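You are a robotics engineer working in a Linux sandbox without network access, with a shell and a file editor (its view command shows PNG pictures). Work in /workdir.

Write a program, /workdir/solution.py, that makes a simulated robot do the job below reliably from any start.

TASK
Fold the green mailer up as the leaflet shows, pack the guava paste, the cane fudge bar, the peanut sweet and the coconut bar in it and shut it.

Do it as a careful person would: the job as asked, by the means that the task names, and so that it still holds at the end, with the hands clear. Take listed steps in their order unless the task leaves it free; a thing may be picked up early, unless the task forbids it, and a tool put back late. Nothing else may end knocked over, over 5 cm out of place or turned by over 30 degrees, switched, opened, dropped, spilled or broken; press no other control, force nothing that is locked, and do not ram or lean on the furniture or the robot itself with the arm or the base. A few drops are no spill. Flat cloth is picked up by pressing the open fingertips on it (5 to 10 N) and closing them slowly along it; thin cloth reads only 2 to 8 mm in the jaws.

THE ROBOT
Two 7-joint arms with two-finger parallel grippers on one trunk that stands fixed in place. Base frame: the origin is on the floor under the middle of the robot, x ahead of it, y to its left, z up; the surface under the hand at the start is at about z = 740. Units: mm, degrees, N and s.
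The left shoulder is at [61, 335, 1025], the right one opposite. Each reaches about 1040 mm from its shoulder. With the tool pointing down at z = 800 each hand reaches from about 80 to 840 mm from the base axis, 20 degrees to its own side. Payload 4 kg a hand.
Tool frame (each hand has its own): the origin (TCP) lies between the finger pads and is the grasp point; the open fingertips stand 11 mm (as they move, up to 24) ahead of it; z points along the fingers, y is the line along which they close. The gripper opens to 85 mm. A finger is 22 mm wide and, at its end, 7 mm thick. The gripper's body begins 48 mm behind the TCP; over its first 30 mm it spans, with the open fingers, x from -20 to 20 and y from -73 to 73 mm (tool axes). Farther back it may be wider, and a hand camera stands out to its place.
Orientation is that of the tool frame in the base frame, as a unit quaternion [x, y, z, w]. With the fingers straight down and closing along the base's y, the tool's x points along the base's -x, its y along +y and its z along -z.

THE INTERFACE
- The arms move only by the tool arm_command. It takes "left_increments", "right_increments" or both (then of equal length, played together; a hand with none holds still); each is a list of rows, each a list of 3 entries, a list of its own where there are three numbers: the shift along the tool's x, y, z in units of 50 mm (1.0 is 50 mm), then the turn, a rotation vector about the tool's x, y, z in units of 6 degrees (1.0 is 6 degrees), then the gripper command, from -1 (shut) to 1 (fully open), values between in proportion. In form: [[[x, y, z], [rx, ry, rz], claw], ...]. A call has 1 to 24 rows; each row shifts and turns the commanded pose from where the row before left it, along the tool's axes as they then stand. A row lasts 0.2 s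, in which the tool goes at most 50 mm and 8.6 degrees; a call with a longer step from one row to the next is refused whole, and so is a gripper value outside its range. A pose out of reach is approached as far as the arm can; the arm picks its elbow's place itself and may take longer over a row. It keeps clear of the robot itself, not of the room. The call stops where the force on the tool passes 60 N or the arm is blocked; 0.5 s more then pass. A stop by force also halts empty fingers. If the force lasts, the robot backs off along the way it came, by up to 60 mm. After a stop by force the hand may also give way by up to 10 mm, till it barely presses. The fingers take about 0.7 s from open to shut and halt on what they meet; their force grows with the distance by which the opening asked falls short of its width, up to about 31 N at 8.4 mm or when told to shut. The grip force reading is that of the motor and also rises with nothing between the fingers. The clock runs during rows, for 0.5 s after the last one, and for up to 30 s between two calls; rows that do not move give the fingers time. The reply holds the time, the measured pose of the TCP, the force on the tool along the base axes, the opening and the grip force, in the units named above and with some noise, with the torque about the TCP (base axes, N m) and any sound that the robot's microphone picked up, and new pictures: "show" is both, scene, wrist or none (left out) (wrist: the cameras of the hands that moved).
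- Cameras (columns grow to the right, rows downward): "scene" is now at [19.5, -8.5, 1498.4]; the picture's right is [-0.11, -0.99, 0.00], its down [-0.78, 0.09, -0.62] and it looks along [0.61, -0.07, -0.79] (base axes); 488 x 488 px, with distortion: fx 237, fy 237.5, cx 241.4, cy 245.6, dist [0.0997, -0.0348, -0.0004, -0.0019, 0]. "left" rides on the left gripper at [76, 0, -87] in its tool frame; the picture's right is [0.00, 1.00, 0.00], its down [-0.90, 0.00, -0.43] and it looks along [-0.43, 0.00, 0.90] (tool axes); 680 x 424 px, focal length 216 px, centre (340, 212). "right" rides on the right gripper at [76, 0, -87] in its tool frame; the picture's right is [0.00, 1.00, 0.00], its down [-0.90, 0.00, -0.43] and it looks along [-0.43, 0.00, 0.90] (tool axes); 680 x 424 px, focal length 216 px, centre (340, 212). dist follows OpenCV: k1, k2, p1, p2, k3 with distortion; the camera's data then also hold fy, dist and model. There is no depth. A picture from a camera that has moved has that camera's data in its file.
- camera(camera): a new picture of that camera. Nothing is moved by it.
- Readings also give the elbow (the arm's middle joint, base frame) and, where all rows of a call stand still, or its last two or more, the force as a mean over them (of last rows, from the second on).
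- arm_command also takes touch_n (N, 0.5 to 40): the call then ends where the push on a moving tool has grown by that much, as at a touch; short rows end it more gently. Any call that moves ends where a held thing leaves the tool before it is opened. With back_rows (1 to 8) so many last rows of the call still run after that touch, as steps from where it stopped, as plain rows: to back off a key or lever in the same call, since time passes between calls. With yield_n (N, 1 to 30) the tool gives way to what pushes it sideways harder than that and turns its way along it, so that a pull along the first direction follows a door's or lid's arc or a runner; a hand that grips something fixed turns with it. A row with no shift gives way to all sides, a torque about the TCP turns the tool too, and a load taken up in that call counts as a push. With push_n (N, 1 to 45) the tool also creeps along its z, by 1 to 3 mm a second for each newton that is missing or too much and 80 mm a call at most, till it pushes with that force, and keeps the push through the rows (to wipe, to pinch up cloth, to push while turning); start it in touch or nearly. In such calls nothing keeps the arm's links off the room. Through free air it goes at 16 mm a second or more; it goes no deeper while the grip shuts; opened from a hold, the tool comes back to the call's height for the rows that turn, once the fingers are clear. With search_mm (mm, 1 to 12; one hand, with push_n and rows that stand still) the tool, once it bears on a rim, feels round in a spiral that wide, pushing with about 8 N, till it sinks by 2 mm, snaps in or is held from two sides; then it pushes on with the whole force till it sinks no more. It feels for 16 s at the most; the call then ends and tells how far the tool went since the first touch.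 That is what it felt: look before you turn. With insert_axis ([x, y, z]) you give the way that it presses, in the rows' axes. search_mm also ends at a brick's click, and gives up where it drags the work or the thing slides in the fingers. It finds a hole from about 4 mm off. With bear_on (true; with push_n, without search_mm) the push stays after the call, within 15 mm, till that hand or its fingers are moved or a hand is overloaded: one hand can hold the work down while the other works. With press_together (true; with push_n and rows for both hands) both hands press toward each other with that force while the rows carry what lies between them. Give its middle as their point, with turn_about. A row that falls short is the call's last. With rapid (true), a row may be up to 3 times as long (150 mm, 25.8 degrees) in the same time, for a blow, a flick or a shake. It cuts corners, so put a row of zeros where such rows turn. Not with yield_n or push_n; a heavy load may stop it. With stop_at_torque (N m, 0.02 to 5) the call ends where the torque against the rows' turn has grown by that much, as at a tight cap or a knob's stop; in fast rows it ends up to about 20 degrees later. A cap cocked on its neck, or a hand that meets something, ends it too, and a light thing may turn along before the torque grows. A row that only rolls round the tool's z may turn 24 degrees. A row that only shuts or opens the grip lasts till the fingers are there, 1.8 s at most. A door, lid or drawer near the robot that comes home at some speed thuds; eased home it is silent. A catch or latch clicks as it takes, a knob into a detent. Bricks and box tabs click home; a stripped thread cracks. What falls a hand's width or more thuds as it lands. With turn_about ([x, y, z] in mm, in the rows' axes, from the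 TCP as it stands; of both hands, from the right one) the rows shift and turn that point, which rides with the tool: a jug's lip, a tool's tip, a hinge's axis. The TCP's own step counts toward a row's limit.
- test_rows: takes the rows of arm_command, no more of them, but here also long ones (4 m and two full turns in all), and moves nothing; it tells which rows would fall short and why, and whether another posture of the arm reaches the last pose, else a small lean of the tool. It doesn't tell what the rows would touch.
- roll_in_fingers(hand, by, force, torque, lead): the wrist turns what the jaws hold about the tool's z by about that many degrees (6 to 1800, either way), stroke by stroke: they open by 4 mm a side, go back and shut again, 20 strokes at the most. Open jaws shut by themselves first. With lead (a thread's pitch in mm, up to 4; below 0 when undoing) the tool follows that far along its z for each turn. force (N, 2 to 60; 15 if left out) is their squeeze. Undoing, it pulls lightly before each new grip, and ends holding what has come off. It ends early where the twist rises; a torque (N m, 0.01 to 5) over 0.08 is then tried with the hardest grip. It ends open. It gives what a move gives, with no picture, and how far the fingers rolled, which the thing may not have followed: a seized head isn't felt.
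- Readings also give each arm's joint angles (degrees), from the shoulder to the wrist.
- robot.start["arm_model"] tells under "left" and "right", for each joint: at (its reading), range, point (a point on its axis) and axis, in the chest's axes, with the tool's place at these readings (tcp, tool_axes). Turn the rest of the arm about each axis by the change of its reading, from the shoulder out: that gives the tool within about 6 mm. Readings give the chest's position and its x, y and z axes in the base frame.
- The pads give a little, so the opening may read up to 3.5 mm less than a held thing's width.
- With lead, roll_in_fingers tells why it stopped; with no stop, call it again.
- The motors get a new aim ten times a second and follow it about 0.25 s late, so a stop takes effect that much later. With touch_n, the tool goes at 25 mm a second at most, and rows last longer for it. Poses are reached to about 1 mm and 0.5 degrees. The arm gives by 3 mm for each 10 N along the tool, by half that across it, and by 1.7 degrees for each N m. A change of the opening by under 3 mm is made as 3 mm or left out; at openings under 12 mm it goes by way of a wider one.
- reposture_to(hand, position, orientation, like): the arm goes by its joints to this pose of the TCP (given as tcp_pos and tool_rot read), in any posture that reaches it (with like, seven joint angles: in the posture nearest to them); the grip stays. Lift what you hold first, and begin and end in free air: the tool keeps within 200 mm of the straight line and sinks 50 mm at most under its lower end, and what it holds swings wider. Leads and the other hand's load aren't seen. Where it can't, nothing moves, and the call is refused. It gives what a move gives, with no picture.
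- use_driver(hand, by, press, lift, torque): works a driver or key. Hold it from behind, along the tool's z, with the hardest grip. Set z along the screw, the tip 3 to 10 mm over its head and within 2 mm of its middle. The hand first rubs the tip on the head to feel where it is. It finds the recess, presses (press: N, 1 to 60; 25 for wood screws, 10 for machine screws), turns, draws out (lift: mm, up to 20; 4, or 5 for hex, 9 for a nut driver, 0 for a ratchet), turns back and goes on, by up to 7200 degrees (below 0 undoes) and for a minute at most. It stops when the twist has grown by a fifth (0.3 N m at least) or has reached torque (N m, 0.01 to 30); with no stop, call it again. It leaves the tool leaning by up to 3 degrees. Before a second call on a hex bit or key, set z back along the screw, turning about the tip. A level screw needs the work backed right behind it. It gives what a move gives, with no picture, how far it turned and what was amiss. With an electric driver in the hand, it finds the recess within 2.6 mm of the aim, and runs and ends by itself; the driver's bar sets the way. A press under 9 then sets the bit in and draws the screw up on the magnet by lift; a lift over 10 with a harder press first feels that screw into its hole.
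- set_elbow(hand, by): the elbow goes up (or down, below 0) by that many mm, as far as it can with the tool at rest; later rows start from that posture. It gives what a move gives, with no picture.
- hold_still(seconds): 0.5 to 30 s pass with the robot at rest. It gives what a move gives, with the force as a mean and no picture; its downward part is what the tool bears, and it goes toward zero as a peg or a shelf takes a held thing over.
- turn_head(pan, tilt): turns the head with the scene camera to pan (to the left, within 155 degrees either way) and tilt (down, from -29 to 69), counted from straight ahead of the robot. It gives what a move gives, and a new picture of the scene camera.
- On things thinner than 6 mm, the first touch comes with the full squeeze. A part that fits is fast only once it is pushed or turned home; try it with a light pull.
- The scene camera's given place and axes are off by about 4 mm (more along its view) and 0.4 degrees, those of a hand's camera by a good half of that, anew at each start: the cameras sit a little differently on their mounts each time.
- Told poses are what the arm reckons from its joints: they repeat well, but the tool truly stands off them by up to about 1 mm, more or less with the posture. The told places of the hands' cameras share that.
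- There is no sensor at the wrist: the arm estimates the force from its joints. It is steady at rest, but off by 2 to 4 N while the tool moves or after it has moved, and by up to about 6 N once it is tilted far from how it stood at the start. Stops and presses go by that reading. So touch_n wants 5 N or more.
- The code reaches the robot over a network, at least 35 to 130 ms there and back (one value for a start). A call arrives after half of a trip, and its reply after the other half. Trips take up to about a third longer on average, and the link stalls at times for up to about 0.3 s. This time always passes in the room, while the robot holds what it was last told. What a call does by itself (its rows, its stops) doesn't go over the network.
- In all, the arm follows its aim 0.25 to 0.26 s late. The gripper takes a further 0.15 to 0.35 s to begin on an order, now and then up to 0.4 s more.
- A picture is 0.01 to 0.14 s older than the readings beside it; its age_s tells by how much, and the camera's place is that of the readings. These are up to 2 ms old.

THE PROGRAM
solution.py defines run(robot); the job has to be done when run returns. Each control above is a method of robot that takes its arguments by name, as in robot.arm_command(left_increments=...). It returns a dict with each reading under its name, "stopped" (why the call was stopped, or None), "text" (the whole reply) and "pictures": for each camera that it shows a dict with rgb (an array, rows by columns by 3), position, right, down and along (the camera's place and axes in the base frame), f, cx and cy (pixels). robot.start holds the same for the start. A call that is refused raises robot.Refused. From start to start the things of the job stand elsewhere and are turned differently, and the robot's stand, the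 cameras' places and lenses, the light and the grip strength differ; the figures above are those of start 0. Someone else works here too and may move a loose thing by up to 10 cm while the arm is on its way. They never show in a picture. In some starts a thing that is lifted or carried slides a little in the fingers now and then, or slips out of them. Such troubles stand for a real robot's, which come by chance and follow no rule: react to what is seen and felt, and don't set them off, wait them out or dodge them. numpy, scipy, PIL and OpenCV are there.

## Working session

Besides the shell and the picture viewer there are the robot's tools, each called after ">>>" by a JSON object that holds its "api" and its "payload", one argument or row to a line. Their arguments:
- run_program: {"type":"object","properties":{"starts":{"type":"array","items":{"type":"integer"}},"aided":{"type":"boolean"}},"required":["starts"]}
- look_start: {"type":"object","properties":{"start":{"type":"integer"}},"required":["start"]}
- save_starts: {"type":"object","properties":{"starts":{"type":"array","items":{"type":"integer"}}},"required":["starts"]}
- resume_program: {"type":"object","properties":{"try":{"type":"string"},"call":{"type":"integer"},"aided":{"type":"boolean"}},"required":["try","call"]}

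Start 0 reads:
time_s: 0.0
left_tcp_pos: [528.2, 128.4, 1018.6]
left_tool_rot: [0.0, 1.0, 0.0, 0.0]
left_force: [0.0, 0.0, 0.0]
left_wrist_torque: [0.0, 0.0, 0.0]
left_gripper_width: 85.0
left_gripper_force: 0.0
left_joint angles: [6.9, 31.7, -28.7, 72.6, 14.8, 79.4, 145.3]
left_elbow: [278.1, 309.9, 1383.9]
right_tcp_pos: [511.8, -405.9, 987.9]
right_tool_rot: [0.0, 1.0, 0.0, 0.001]
right_force: [0.0, 0.0, 0.0]
right_wrist_torque: [0.0, 0.0, 0.0]
right_gripper_width: 85.0
right_gripper_force: 0.0
right_joint angles: [32.8, 37.1, 72.8, 89.9, -35.9, 79.8, -136.7]
right_elbow: [283.0, -198.0, 1357.0]
chest position: [-0.3, -0.1, 1024.6]
chest axes: [[1.0, 0.0, 0.0], [0.0, 1.0, 0.0], [0.0, 0.0, 1.0]]
head pan, tilt: [-6.4, 51.9]
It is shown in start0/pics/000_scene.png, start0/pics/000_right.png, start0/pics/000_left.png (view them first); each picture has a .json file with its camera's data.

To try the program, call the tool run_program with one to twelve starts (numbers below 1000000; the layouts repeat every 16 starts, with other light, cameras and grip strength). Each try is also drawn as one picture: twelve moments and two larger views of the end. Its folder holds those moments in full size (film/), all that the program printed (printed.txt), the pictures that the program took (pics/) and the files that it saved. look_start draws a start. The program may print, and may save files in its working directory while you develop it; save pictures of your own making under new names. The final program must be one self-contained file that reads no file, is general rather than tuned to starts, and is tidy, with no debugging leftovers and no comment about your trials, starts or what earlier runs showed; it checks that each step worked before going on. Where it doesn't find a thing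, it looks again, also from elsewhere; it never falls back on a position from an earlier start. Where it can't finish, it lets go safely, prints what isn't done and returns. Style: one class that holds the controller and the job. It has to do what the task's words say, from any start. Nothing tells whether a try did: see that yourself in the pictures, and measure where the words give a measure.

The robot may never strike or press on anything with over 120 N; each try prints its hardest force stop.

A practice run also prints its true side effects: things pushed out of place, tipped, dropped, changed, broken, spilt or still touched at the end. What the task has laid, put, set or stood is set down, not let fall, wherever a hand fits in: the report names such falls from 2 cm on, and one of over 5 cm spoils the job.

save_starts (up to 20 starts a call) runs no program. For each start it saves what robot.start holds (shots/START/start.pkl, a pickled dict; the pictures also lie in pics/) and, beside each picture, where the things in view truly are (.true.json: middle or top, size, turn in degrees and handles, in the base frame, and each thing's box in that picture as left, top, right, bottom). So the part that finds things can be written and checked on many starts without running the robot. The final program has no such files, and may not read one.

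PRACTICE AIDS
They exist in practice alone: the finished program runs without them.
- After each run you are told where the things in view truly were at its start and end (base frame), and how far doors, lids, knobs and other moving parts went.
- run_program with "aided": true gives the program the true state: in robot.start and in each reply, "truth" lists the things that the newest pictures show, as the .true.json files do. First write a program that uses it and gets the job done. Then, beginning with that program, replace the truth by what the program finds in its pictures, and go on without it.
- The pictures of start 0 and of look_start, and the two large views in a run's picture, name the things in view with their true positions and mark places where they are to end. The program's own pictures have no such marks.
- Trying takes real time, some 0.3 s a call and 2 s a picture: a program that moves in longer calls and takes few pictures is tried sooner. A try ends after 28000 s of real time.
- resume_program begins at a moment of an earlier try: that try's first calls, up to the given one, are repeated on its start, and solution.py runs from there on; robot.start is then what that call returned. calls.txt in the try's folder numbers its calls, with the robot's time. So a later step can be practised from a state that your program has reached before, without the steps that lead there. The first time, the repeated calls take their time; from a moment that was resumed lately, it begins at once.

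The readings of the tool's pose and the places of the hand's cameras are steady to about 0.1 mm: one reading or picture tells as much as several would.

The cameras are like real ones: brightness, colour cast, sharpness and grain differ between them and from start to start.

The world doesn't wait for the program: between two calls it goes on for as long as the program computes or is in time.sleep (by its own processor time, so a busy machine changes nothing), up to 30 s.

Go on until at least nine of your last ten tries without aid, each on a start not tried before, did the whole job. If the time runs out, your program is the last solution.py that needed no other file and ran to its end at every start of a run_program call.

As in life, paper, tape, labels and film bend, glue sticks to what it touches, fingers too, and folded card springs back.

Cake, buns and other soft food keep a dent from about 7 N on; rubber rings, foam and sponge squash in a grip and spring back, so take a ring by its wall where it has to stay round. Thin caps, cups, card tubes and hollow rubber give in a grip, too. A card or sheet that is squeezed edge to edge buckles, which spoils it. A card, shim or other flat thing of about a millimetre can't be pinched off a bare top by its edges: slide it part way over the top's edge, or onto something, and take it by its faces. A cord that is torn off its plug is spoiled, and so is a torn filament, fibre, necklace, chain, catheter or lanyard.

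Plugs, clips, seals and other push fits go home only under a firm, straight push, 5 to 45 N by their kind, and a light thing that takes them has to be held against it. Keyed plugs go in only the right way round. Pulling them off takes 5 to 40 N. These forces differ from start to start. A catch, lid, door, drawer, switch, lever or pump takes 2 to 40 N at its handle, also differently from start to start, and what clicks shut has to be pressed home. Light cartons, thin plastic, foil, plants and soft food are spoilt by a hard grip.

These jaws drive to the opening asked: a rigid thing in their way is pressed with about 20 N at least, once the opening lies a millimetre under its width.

```bash
cd /workdir; ls -laR . | head -50; cat start0/pics/*.json; nproc; free -g; python3 -V
```

```text
.:
total 16
drwxr-xr-x  4 agent agent 4096 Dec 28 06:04 .
drwxr-xr-x 22 root  root  4096 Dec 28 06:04 ..
drwxr-xr-x  2 agent agent 4096 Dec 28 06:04 pics
drwxr-xr-x  3 agent agent 4096 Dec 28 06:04 start0

./pics:
total 8
drwxr-xr-x 2 agent agent 4096 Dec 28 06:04 .
drwxr-xr-x 4 agent agent 4096 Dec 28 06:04 ..

./start0:
total 12
drwxr-xr-x 3 agent agent 4096 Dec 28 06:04 .
drwxr-xr-x 4 agent agent 4096 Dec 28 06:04 ..
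drwxr-xr-x 2 agent agent 4096 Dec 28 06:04 pics

./start0/pics:
total 1296
drwxr-xr-x 2 agent agent   4096 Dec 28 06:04 .
drwxr-xr-x 3 agent agent   4096 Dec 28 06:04 ..
-rw-r--r-- 1 agent agent    195 Jan  1  1970 000_left.json
-rw-r--r-- 1 agent agent 468345 Jan  1  1970 000_left.png
-rw-r--r-- 1 agent agent    193 Jan  1  1970 000_right.json
-rw-r--r-- 1 agent agent 451364 Jan  1  1970 000_right.png
-rw-r--r-- 1 agent agent    271 Jan  1  1970 000_scene.json
-rw-r--r-- 1 agent agent 377767 Jan  1  1970 000_scene.png
{"position": [452.3, 128.5, 1106.2], "right": [-0.0006, 1.0, -0.0005], "down": [0.9032, 0.0008, 0.4293], "along": [0.4293, -0.0002, -0.9032], "f": 215.5, "cx": 340.0, "cy": 212.0, "age_s": 0.034}{"position": [436.7, -406.2, 1074.2], "right": [0.0001, 1.0, -0.0003], "down": [0.9024, 0.0001, 0.431], "along": [0.431, -0.0003, -0.9024], "f": 215.5, "cx": 340.0, "cy": 212.0, "age_s": 0.018}{"position": [19.5, -8.5, 1498.4], "right": [-0.1118, -0.9937, 0.0], "down": [-0.7822, 0.088, -0.6168], "along": [0.613, -0.069, -0.7871], "f": 237.0, "cx": 241.4, "cy": 245.6, "fy": 237.5, "dist": [0.0997, -0.0348, -0.0004, -0.0019, 0], "model": "radial", "age_s": 0.03}2
               total        used        free      shared  buff/cache   available
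Mem:               3           0           3           0           0           3
Swap:              0           0           0
Python 3.13.15
```

View /workdir/start0/pics/000_scene.png

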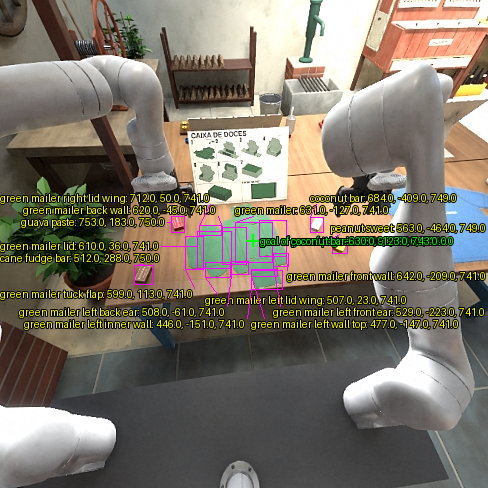

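View /workdir/start0/pics/000_right.png

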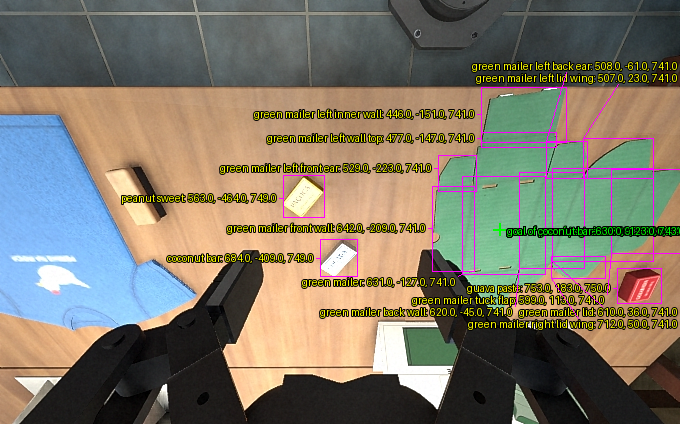

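View /workdir/start0/pics/000_left.png

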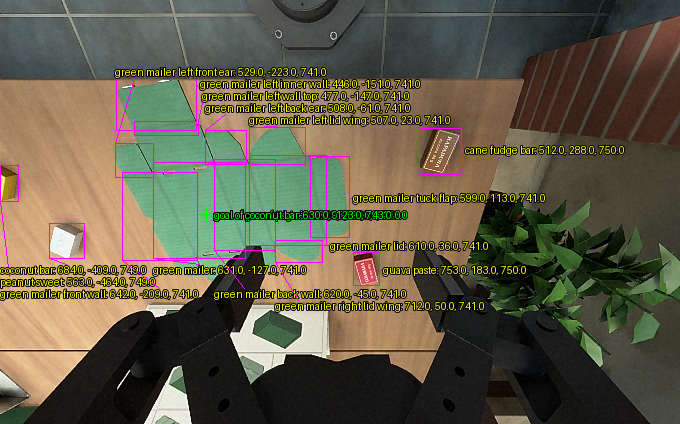

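>>> {"api": "save_starts", "payload": {
  "starts": [0,1,2,3,4,5,6,7,8,9,10,11,12,13,14,15]
}}

```text
shots/0: start.pkl, pics/000_scene.true.json, pics/000_right.true.json, pics/000_left.true.json
shots/1: start.pkl, pics/000_scene.true.json, pics/000_right.true.json, pics/000_left.true.json
shots/2: start.pkl, pics/000_scene.true.json, pics/000_right.true.json, pics/000_left.true.json
shots/3: start.pkl, pics/000_scene.true.json, pics/000_right.true.json, pics/000_left.true.json
shots/4: start.pkl, pics/000_scene.true.json, pics/000_right.true.json, pics/000_left.true.json
shots/5: start.pkl, pics/000_scene.true.json, pics/000_right.true.json, pics/000_left.true.json
shots/6: start.pkl, pics/000_scene.true.json, pics/000_right.true.json, pics/000_left.true.json
shots/7: start.pkl, pics/000_scene.true.json, pics/000_right.true.json, pics/000_left.true.json
shots/8: start.pkl, pics/000_scene.true.json, pics/000_right.true.json, pics/000_left.true.json
shots/9: start.pkl, pics/000_scene.true.json, pics/000_right.true.json, pics/000_left.true.json
shots/10: start.pkl, pics/000_scene.true.json, pics/000_right.true.json, pics/000_left.true.json
shots/11: start.pkl, pics/000_scene.true.json, pics/000_right.true.json, pics/000_left.true.json
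shots/12: start.pkl, pics/000_scene.true.json, pics/000_right.true.json, pics/000_left.true.json
shots/13: start.pkl, pics/000_scene.true.json, pics/000_right.true.json, pics/000_left.true.json
shots/14: start.pkl, pics/000_scene.true.json, pics/000_right.true.json, pics/000_left.true.json
shots/15: start.pkl, pics/000_scene.true.json, pics/000_right.true.json, pics/000_left.true.json
```

```bash
cd /workdir; ls -la shots/0 shots/0/pics; for f in shots/0/pics/*.true.json; do echo $f; python3 -c "
import json,sys
d=json.load(open('$f'))
for x in (d if isinstance(d,list) else d.items()): print(x)
"; done; python3 -c "
import pickle
d=pickle.load(open('shots/0/start.pkl','rb'))
for k,v in d.items():
    if k=='pictures':
        for c,p in v.items(): print(c,{a:(b if a!='rgb' else b.shape) for a,b in p.items()})
    else: print(k,repr(v))
"
```

```text
shots/0:
total 2404
drwxr-xr-x  3 agent agent    4096 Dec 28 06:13 .
drwxr-xr-x 18 agent agent    4096 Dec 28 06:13 ..
drwxr-xr-x  2 agent agent    4096 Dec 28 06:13 pics
-rw-r--r--  1 agent agent 2449194 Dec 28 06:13 start.pkl

shots/0/pics:
total 1292
drwxr-xr-x 2 agent agent   4096 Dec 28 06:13 .
drwxr-xr-x 3 agent agent   4096 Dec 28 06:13 ..
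-rw-r--r-- 1 agent agent    195 Jan  1  1970 000_left.json
-rw-r--r-- 1 agent agent 466355 Jan  1  1970 000_left.png
-rw-r--r-- 1 agent agent   3361 Jan  1  1970 000_left.true.json
-rw-r--r-- 1 agent agent    193 Jan  1  1970 000_right.json
-rw-r--r-- 1 agent agent 448136 Jan  1  1970 000_right.png
-rw-r--r-- 1 agent agent   3337 Jan  1  1970 000_right.true.json
-rw-r--r-- 1 agent agent    271 Jan  1  1970 000_scene.json
-rw-r--r-- 1 agent agent 370314 Jan  1  1970 000_scene.png
-rw-r--r-- 1 agent agent   3367 Jan  1  1970 000_scene.true.json
shots/0/pics/000_left.true.json
('time_s', 0.0)
('things', [{'name': 'green mailer', 'centre': [631.0, -127.0, 741.0], 'size': [186.0, 108.0, 3.0], 'yaw': 7.0, 'tilt': 0, 'foot_top_z': [740.0, 743.0], 'box': [153, 162, 245, 258]}, {'name': 'guava paste', 'centre': [753.0, 183.0, 750.0], 'size': [66.0, 40.0, 20.0], 'yaw': -165.0, 'tilt': 0, 'foot_top_z': [740.0, 760.0], 'box': [353, 252, 379, 285]}, {'name': 'green mailer inside', 'top': [630.0, -123.0, 743.0], 'size': [142.0, 81.0], 'yaw': 7.0}, {'name': 'cane fudge bar', 'centre': [512.0, 288.0, 750.0], 'size': [64.0, 38.0, 20.0], 'yaw': -14.0, 'tilt': 0, 'foot_top_z': [740.0, 760.0], 'box': [419, 128, 461, 174]}, {'name': 'peanut sweet', 'centre': [563.0, -464.0, 749.0], 'size': [58.0, 38.0, 18.0], 'yaw': 140.0, 'tilt': 0, 'foot_top_z': [740.0, 758.0], 'box': [0, 165, 18, 201]}, {'name': 'coconut bar', 'centre': [684.0, -409.0, 749.0], 'size': [68.0, 34.0, 18.0], 'yaw': 142.0, 'tilt': 0, 'foot_top_z': [740.0, 758.0], 'box': [49, 223, 84, 258]}, {'name': 'green mailer tuck flap', 'centre': [599.0, 113.0, 741.0], 'handles': [[597.0, 131.0, 741.0]], 'moves': 'turns', 'axis': [0.99, 0.13, 0.0], 'pivot': [603.0, 88.0, 741.0], 'now': -0.0, 'shut_open': [90.0, 0.0], 'box': [310, 156, 349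, 237]}, {'name': 'green mailer left lid wing', 'centre': [507.0, 23.0, 741.0], 'handles': [[486.0, 31.0, 741.0]], 'moves': 'turns', 'axis': [-0.13, 0.99, 0.0], 'pivot': [528.0, 24.0, 741.0], 'now': 0.0, 'shut_open': [90.0, 0.0], 'box': [249, 127, 305, 164]}, {'name': 'green mailer lid', 'centre': [610.0, 36.0, 741.0], 'moves': 'turns', 'axis': [0.99, 0.13, 0.0], 'pivot': [616.0, -16.0, 741.0], 'now': -0.0, 'shut_open': [90.0, 0.0], 'box': [249, 155, 326, 245]}, {'name': 'green mailer left front ear', 'centre': [529.0, -223.0, 741.0], 'handles': [[510.0, -221.0, 741.0]], 'moves': 'turns', 'axis': [-0.13, 0.99, 0.0], 'pivot': [553.0, -222.0, 741.0], 'now': -0.0, 'shut_open': [90.0, 0.0], 'box': [115, 143, 153, 177]}, {'name': 'green mailer left back ear', 'centre': [508.0, -61.0, 741.0], 'handles': [[490.0, -67.0, 741.0]], 'moves': 'turns', 'axis': [-0.13, 0.99, 0.0], 'pivot': [531.0, -56.0, 741.0], 'now': 0.0, 'shut_open': [90.0, 0.0], 'box': [205, 130, 246, 164]}, {'name': 'green mailer back wall', 'centre': [620.0, -45.0, 741.0], 'moves': 'turns', 'axis': [0.99, 0.13, 0.0], 'pivot': [624.0, -73.0, 741.0], 'now': -0.0, 'shut_open': [90.0, 0.0], 'box': [214, 159, 275, 250]}, {'name': 'green mailer front wall', 'centre': [642.0, -209.0, 741.0], 'moves': 'turns', 'axis': [-0.99, -0.13, 0.0], 'pivot': [638.0, -181.0, 741.0], 'now': 0.0, 'shut_open': [90.0, 0.0], 'box': [122, 172, 197, 260]}, {'name': 'green mailer right lid wing', 'centre': [712.0, 50.0, 741.0], 'handles': [[730.0, 64.0, 741.0]], 'moves': 'turns', 'axis': [0.13, -0.99, 0.0], 'pivot': [691.0, 45.0, 741.0], 'now': 0.0, 'shut_open': [90.0, 0.0], 'box': [275, 240, 322, 262]}, {'name': 'green mailer left wall top', 'centre': [477.0, -147.0, 741.0], 'moves': 'turns', 'axis': [-0.13, 0.99, 0.0], 'pivot': [481.0, -147.0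, 741.0], 'now': 0.0, 'shut_open': [90.0, 0.0], 'box': [134, 121, 198, 135]}, {'name': 'green mailer left inner wall', 'centre': [446.0, -151.0, 741.0], 'handles': [[425.0, -154.0, 741.0]], 'moves': 'turns', 'axis': [-0.13, 0.99, 0.0], 'pivot': [474.0, -148.0, 741.0], 'now': 0.0, 'shut_open': [90.0, 0.0], 'box': [116, 79, 196, 130]}])
shots/0/pics/000_right.true.json
('time_s', 0.0)
('things', [{'name': 'green mailer', 'centre': [631.0, -127.0, 741.0], 'size': [186.0, 108.0, 3.0], 'yaw': 7.0, 'tilt': 0, 'foot_top_z': [740.0, 743.0], 'box': [462, 176, 545, 274]}, {'name': 'guava paste', 'centre': [753.0, 183.0, 750.0], 'size': [66.0, 40.0, 20.0], 'yaw': -165.0, 'tilt': 0, 'foot_top_z': [740.0, 760.0], 'box': [617, 268, 661, 303]}, {'name': 'green mailer inside', 'top': [630.0, -123.0, 743.0], 'size': [142.0, 81.0], 'yaw': 7.0}, {'name': 'cane fudge bar', 'centre': [512.0, 288.0, 750.0], 'size': [64.0, 38.0, 20.0], 'yaw': -14.0, 'tilt': 0, 'foot_top_z': [740.0, 760.0]}, {'name': 'peanut sweet', 'centre': [563.0, -464.0, 749.0], 'size': [58.0, 38.0, 18.0], 'yaw': 140.0, 'tilt': 0, 'foot_top_z': [740.0, 758.0], 'box': [283, 175, 324, 217]}, {'name': 'coconut bar', 'centre': [684.0, -409.0, 749.0], 'size': [68.0, 34.0, 18.0], 'yaw': 142.0, 'tilt': 0, 'foot_top_z': [740.0, 758.0], 'box': [320, 239, 357, 276]}, {'name': 'green mailer tuck flap', 'centre': [599.0, 113.0, 741.0], 'handles': [[597.0, 131.0, 741.0]], 'moves': 'turns', 'axis': [0.99, 0.13, 0.0], 'pivot': [603.0, 88.0, 741.0], 'now': -0.0, 'shut_open': [90.0, 0.0], 'box': [611, 169, 680, 253]}, {'name': 'green mailer left lid wing', 'centre': [507.0, 23.0, 741.0], 'handles': [[486.0, 31.0, 741.0]], 'moves': 'turns', 'axis': [-0.13, 0.99, 0.0], 'pivot': [528.0, 24.0, 741.0], 'now': 0.0, 'shut_open': [90.0, 0.0], 'box':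 [583, 138, 653, 178]}, {'name': 'green mailer lid', 'centre': [610.0, 36.0, 741.0], 'moves': 'turns', 'axis': [0.99, 0.13, 0.0], 'pivot': [616.0, -16.0, 741.0], 'now': -0.0, 'shut_open': [90.0, 0.0], 'box': [552, 168, 653, 261]}, {'name': 'green mailer left front ear', 'centre': [529.0, -223.0, 741.0], 'handles': [[510.0, -221.0, 741.0]], 'moves': 'turns', 'axis': [-0.13, 0.99, 0.0], 'pivot': [553.0, -222.0, 741.0], 'now': -0.0, 'shut_open': [90.0, 0.0], 'box': [438, 155, 476, 191]}, {'name': 'green mailer left back ear', 'centre': [508.0, -61.0, 741.0], 'handles': [[490.0, -67.0, 741.0]], 'moves': 'turns', 'axis': [-0.13, 0.99, 0.0], 'pivot': [531.0, -56.0, 741.0], 'now': 0.0, 'shut_open': [90.0, 0.0], 'box': [546, 141, 587, 178]}, {'name': 'green mailer back wall', 'centre': [620.0, -45.0, 741.0], 'moves': 'turns', 'axis': [0.99, 0.13, 0.0], 'pivot': [624.0, -73.0, 741.0], 'now': -0.0, 'shut_open': [90.0, 0.0], 'box': [519, 172, 584, 268]}, {'name': 'green mailer front wall', 'centre': [642.0, -209.0, 741.0], 'moves': 'turns', 'axis': [-0.99, -0.13, 0.0], 'pivot': [638.0, -181.0, 741.0], 'now': 0.0, 'shut_open': [90.0, 0.0], 'box': [432, 186, 474, 271]}, {'name': 'green mailer right lid wing', 'centre': [712.0, 50.0, 741.0], 'handles': [[730.0, 64.0, 741.0]], 'moves': 'turns', 'axis': [0.13, -0.99, 0.0], 'pivot': [691.0, 45.0, 741.0], 'now': 0.0, 'shut_open': [90.0, 0.0], 'box': [551, 256, 605, 278]}, {'name': 'green mailer left wall top', 'centre': [477.0, -147.0, 741.0], 'moves': 'turns', 'axis': [-0.13, 0.99, 0.0], 'pivot': [481.0, -147.0, 741.0], 'now': 0.0, 'shut_open': [90.0, 0.0], 'box': [481, 132, 556, 147]}, {'name': 'green mailer left inner wall', 'centre': [446.0, -151.0, 741.0], 'handles': [[425.0, -154.0, 741.0]], 'moves': 'turns', 'axis': [-0.13, 0.99, 0.0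], 'pivot': [474.0, -148.0, 741.0], 'now': 0.0, 'shut_open': [90.0, 0.0], 'box': [481, 87, 566, 142]}])
shots/0/pics/000_scene.true.json
('time_s', 0.0)
('things', [{'name': 'green mailer', 'centre': [631.0, -127.0, 741.0], 'size': [186.0, 108.0, 3.0], 'yaw': 7.0, 'tilt': 0, 'foot_top_z': [740.0, 743.0], 'box': [235, 222, 272, 262]}, {'name': 'guava paste', 'centre': [753.0, 183.0, 750.0], 'size': [66.0, 40.0, 20.0], 'yaw': -165.0, 'tilt': 0, 'foot_top_z': [740.0, 760.0], 'box': [171, 216, 184, 232]}, {'name': 'green mailer inside', 'top': [630.0, -123.0, 743.0], 'size': [142.0, 81.0], 'yaw': 7.0}, {'name': 'cane fudge bar', 'centre': [512.0, 288.0, 750.0], 'size': [64.0, 38.0, 20.0], 'yaw': -14.0, 'tilt': 0, 'foot_top_z': [740.0, 760.0], 'box': [134, 265, 153, 284]}, {'name': 'peanut sweet', 'centre': [563.0, -464.0, 749.0], 'size': [58.0, 38.0, 18.0], 'yaw': 140.0, 'tilt': 0, 'foot_top_z': [740.0, 758.0], 'box': [332, 238, 347, 253]}, {'name': 'coconut bar', 'centre': [684.0, -409.0, 749.0], 'size': [68.0, 34.0, 18.0], 'yaw': 142.0, 'tilt': 0, 'foot_top_z': [740.0, 758.0], 'box': [310, 217, 323, 232]}, {'name': 'green mailer tuck flap', 'centre': [599.0, 113.0, 741.0], 'handles': [[597.0, 131.0, 741.0]], 'moves': 'turns', 'axis': [0.99, 0.13, 0.0], 'pivot': [603.0, 88.0, 741.0], 'now': -0.0, 'shut_open': [90.0, 0.0], 'box': [185, 236, 203, 269]}, {'name': 'green mailer left lid wing', 'centre': [507.0, 23.0, 741.0], 'handles': [[486.0, 31.0, 741.0]], 'moves': 'turns', 'axis': [-0.13, 0.99, 0.0], 'pivot': [528.0, 24.0, 741.0], 'now': 0.0, 'shut_open': [90.0, 0.0], 'box': [205, 262, 230, 277]}, {'name': 'green mailer lid', 'centre': [610.0, 36.0, 741.0], 'moves': 'turns', 'axis': [0.99, 0.13, 0.0], 'pivot': [616.0, -16.0, 741.0], 'now': -0.0, 'shut_open': [90.0, 0.0], 'box':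 [197, 231, 231, 268]}, {'name': 'green mailer left front ear', 'centre': [529.0, -223.0, 741.0], 'handles': [[510.0, -221.0, 741.0]], 'moves': 'turns', 'axis': [-0.13, 0.99, 0.0], 'pivot': [553.0, -222.0, 741.0], 'now': -0.0, 'shut_open': [90.0, 0.0], 'box': [273, 253, 288, 266]}, {'name': 'green mailer left back ear', 'centre': [508.0, -61.0, 741.0], 'handles': [[490.0, -67.0, 741.0]], 'moves': 'turns', 'axis': [-0.13, 0.99, 0.0], 'pivot': [531.0, -56.0, 741.0], 'now': 0.0, 'shut_open': [90.0, 0.0], 'box': [231, 261, 248, 274]}, {'name': 'green mailer back wall', 'centre': [620.0, -45.0, 741.0], 'moves': 'turns', 'axis': [0.99, 0.13, 0.0], 'pivot': [624.0, -73.0, 741.0], 'now': -0.0, 'shut_open': [90.0, 0.0], 'box': [222, 227, 246, 264]}, {'name': 'green mailer front wall', 'centre': [642.0, -209.0, 741.0], 'moves': 'turns', 'axis': [-0.99, -0.13, 0.0], 'pivot': [638.0, -181.0, 741.0], 'now': 0.0, 'shut_open': [90.0, 0.0], 'box': [259, 220, 286, 256]}, {'name': 'green mailer right lid wing', 'centre': [712.0, 50.0, 741.0], 'handles': [[730.0, 64.0, 741.0]], 'moves': 'turns', 'axis': [0.13, -0.99, 0.0], 'pivot': [691.0, 45.0, 741.0], 'now': 0.0, 'shut_open': [90.0, 0.0], 'box': [199, 225, 221, 235]}, {'name': 'green mailer left wall top', 'centre': [477.0, -147.0, 741.0], 'moves': 'turns', 'axis': [-0.13, 0.99, 0.0], 'pivot': [481.0, -147.0, 741.0], 'now': 0.0, 'shut_open': [90.0, 0.0], 'box': [251, 269, 277, 276]}, {'name': 'green mailer left inner wall', 'centre': [446.0, -151.0, 741.0], 'handles': [[425.0, -154.0, 741.0]], 'moves': 'turns', 'axis': [-0.13, 0.99, 0.0], 'pivot': [474.0, -148.0, 741.0], 'now': 0.0, 'shut_open': [90.0, 0.0], 'box': [251, 270, 282, 289]}])
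stopped None
text 'time_s: 0.0\nleft_tcp_pos: [528.2, 128.4, 1018.6]\nleft_tool_rot: [0.0, 1.0, 0.0, 0.0]\nleft_force: [0.0, 0.0, 0.0]\nleft_wrist_torque: [0.0, 0.0, 0.0]\nleft_gripper_width: 85.0\nleft_gripper_force: 0.0\nleft_joint angles: [6.9, 31.7, -28.7, 72.6, 14.8, 79.4, 145.3]\nleft_elbow: [278.1, 309.9, 1383.9]\nright_tcp_pos: [511.8, -405.9, 987.9]\nright_tool_rot: [0.0, 1.0, 0.0, 0.001]\nright_force: [0.0, 0.0, 0.0]\nright_wrist_torque: [0.0, 0.0, 0.0]\nright_gripper_width: 85.0\nright_gripper_force: 0.0\nright_joint angles: [32.8, 37.1, 72.8, 89.9, -35.9, 79.8, -136.7]\nright_elbow: [283.0, -198.0, 1357.0]\nchest position: [-0.3, -0.1, 1024.6]\nchest axes: [[1.0, 0.0, 0.0], [0.0, 1.0, 0.0], [0.0, 0.0, 1.0]]\nhead pan, tilt: [-6.4, 51.9]'
time_s 0.0
left_tcp_pos [528.2, 128.4, 1018.6]
left_tool_rot [0.0, 1.0, 0.0, 0.0]
left_force [0.0, 0.0, 0.0]
left_wrist_torque [0.0, 0.0, 0.0]
left_gripper_width 85.0
left_gripper_force 0.0
left_joint angles [6.9, 31.7, -28.7, 72.6, 14.8, 79.4, 145.3]
left_elbow [278.1, 309.9, 1383.9]
right_tcp_pos [511.8, -405.9, 987.9]
right_tool_rot [0.0, 1.0, 0.0, 0.001]
right_force [0.0, 0.0, 0.0]
right_wrist_torque [0.0, 0.0, 0.0]
right_gripper_width 85.0
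right_gripper_force 0.0
right_joint angles [32.8, 37.1, 72.8, 89.9, -35.9, 79.8, -136.7]
right_elbow [283.0, -198.0, 1357.0]
chest position [-0.3, -0.1, 1024.6]
chest axes [[1.0, 0.0, 0.0], [0.0, 1.0, 0.0], [0.0, 0.0, 1.0]]
head pan, tilt [-6.4, 51.9]
scene {'position': array([  19.5,   -8.5, 1498.4]), 'right': array([-0.1118, -0.9937,  0.    ]), 'down': array([-0.7822,  0.088 , -0.6168]), 'along': array([ 0.613 , -0.069 , -0.7871]), 'f': 237.0, 'cx': 241.4, 'cy': 245.6, 'fy': 237.5, 'dist': array([ 0.0997, -0.0348, -0.0004, -0.0019,  0.    ]), 'model': 'radial', 'age_s': 0.03, 'rgb': (488, 488, 3)}
right {'position': array([ 436.7, -406.2, 1074.2]), 'right': array([ 1.e-04,  1.e+00, -3.e-04]), 'down': array([9.024e-01, 1.000e-04, 4.310e-01]), 'along': array([ 4.310e-01, -3.000e-04, -9.024e-01]), 'f': 215.5, 'cx': 340.0, 'cy': 212.0, 'age_s': 0.018, 'rgb': (424, 680, 3)}
left {'position': array([ 452.3,  128.5, 1106.2]), 'right': array([-6.e-04,  1.e+00, -5.e-04]), 'down': array([9.032e-01, 8.000e-04, 4.293e-01]), 'along': array([ 4.293e-01, -2.000e-04, -9.032e-01]), 'f': 215.5, 'cx': 340.0, 'cy': 212.0, 'age_s': 0.034, 'rgb': (424, 680, 3)}
arm_model {'left': {'at': [6.93, 31.68, -28.67, 72.55, 14.84, 79.39, 145.28], 'range': [[-175.0, 175.0], [-126.0, 126.0], [-175.0, 175.0], [2.0, 145.0], [-175.0, 175.0], [-117.0, 117.0], [-175.0, 175.0]], 'point': [[60.0, 330.0, -128.4], [60.7, 335.3, 0.0], [171.1, 328.3, 179.0], [277.5, 309.8, 359.7], [442.7, 187.9, 322.8], [528.2, 128.6, 303.3], [528.1, 128.4, 135.8]], 'axis': [[0.0, 0.0, -1.0], [0.1207, 0.9927, 0.0], [0.5214, -0.0634, 0.851], [0.5112, 0.8217, -0.252], [0.8082, -0.5593, -0.1845], [0.569, 0.8223, -0.0003], [-0.0004, 0.0, -1.0]], 'slides': [False, False, False, False, False, False, False], 'tcp': [528.0, 128.4, -6.2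], 'tool_axes': [[-1.0, -0.0006, 0.0004], [-0.0006, 1.0, 0.0], [-0.0004, 0.0, -1.0]]}, 'right': {'at': [32.76, 37.14, 72.79, 89.88, -35.92, 79.76, -136.68], 'range': [[-175.0, 175.0], [-126.0, 126.0], [-175.0, 175.0], [2.0, 145.0], [-175.0, 175.0], [-117.0, 117.0], [-175.0, 175.0]], 'point': [[60.0, -330.0, -128.4], [62.9, -334.5, 0.0], [173.2, -271.2, 167.7], [283.1, -198.2, 331.7], [435.4, -334.7, 291.2], [511.4, -406.0, 272.4], [511.7, -405.9, 105.0]], 'axis': [[0.0, 0.0, 1.0], [-0.5411, 0.841, 0.0], [-0.5077, -0.3267, -0.7972], [0.4802, 0.6609, -0.5767], [-0.7164, 0.6749, 0.1769], [0.6859, 0.7277, 0.0009], [-0.0012, -0.0001, 1.0]], 'slides': [False, False, False, False, False, False, False], 'tcp': [511.9, -405.9, -37.1], 'tool_axes': [[-1.0, -0.0002, -0.0012], [-0.0002, 1.0, 0.0001], [0.0012, 0.0001, -1.0]]}}
```

```bash
cd /workdir; mkdir -p tmp; python3 -c "
from PIL import Image
im=Image.open('shots/0/pics/000_scene.png').crop((130,110,370,310)).resize((1200,1000),Image.LANCZOS); im.save('tmp/a.png')
im=Image.open('shots/0/pics/000_left.png').crop((90,60,390,330)).resize((1200,1080),Image.LANCZOS); im.save('tmp/b.png')
W=Image.new('RGB',(488*4,488*4))
for i in range(16): W.paste(Image.open(f'shots/{i}/pics/000_scene.png'),((i%4)*488,(i//4)*488))
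W.save('tmp/all.png')
"
```

```text
(no output)
```

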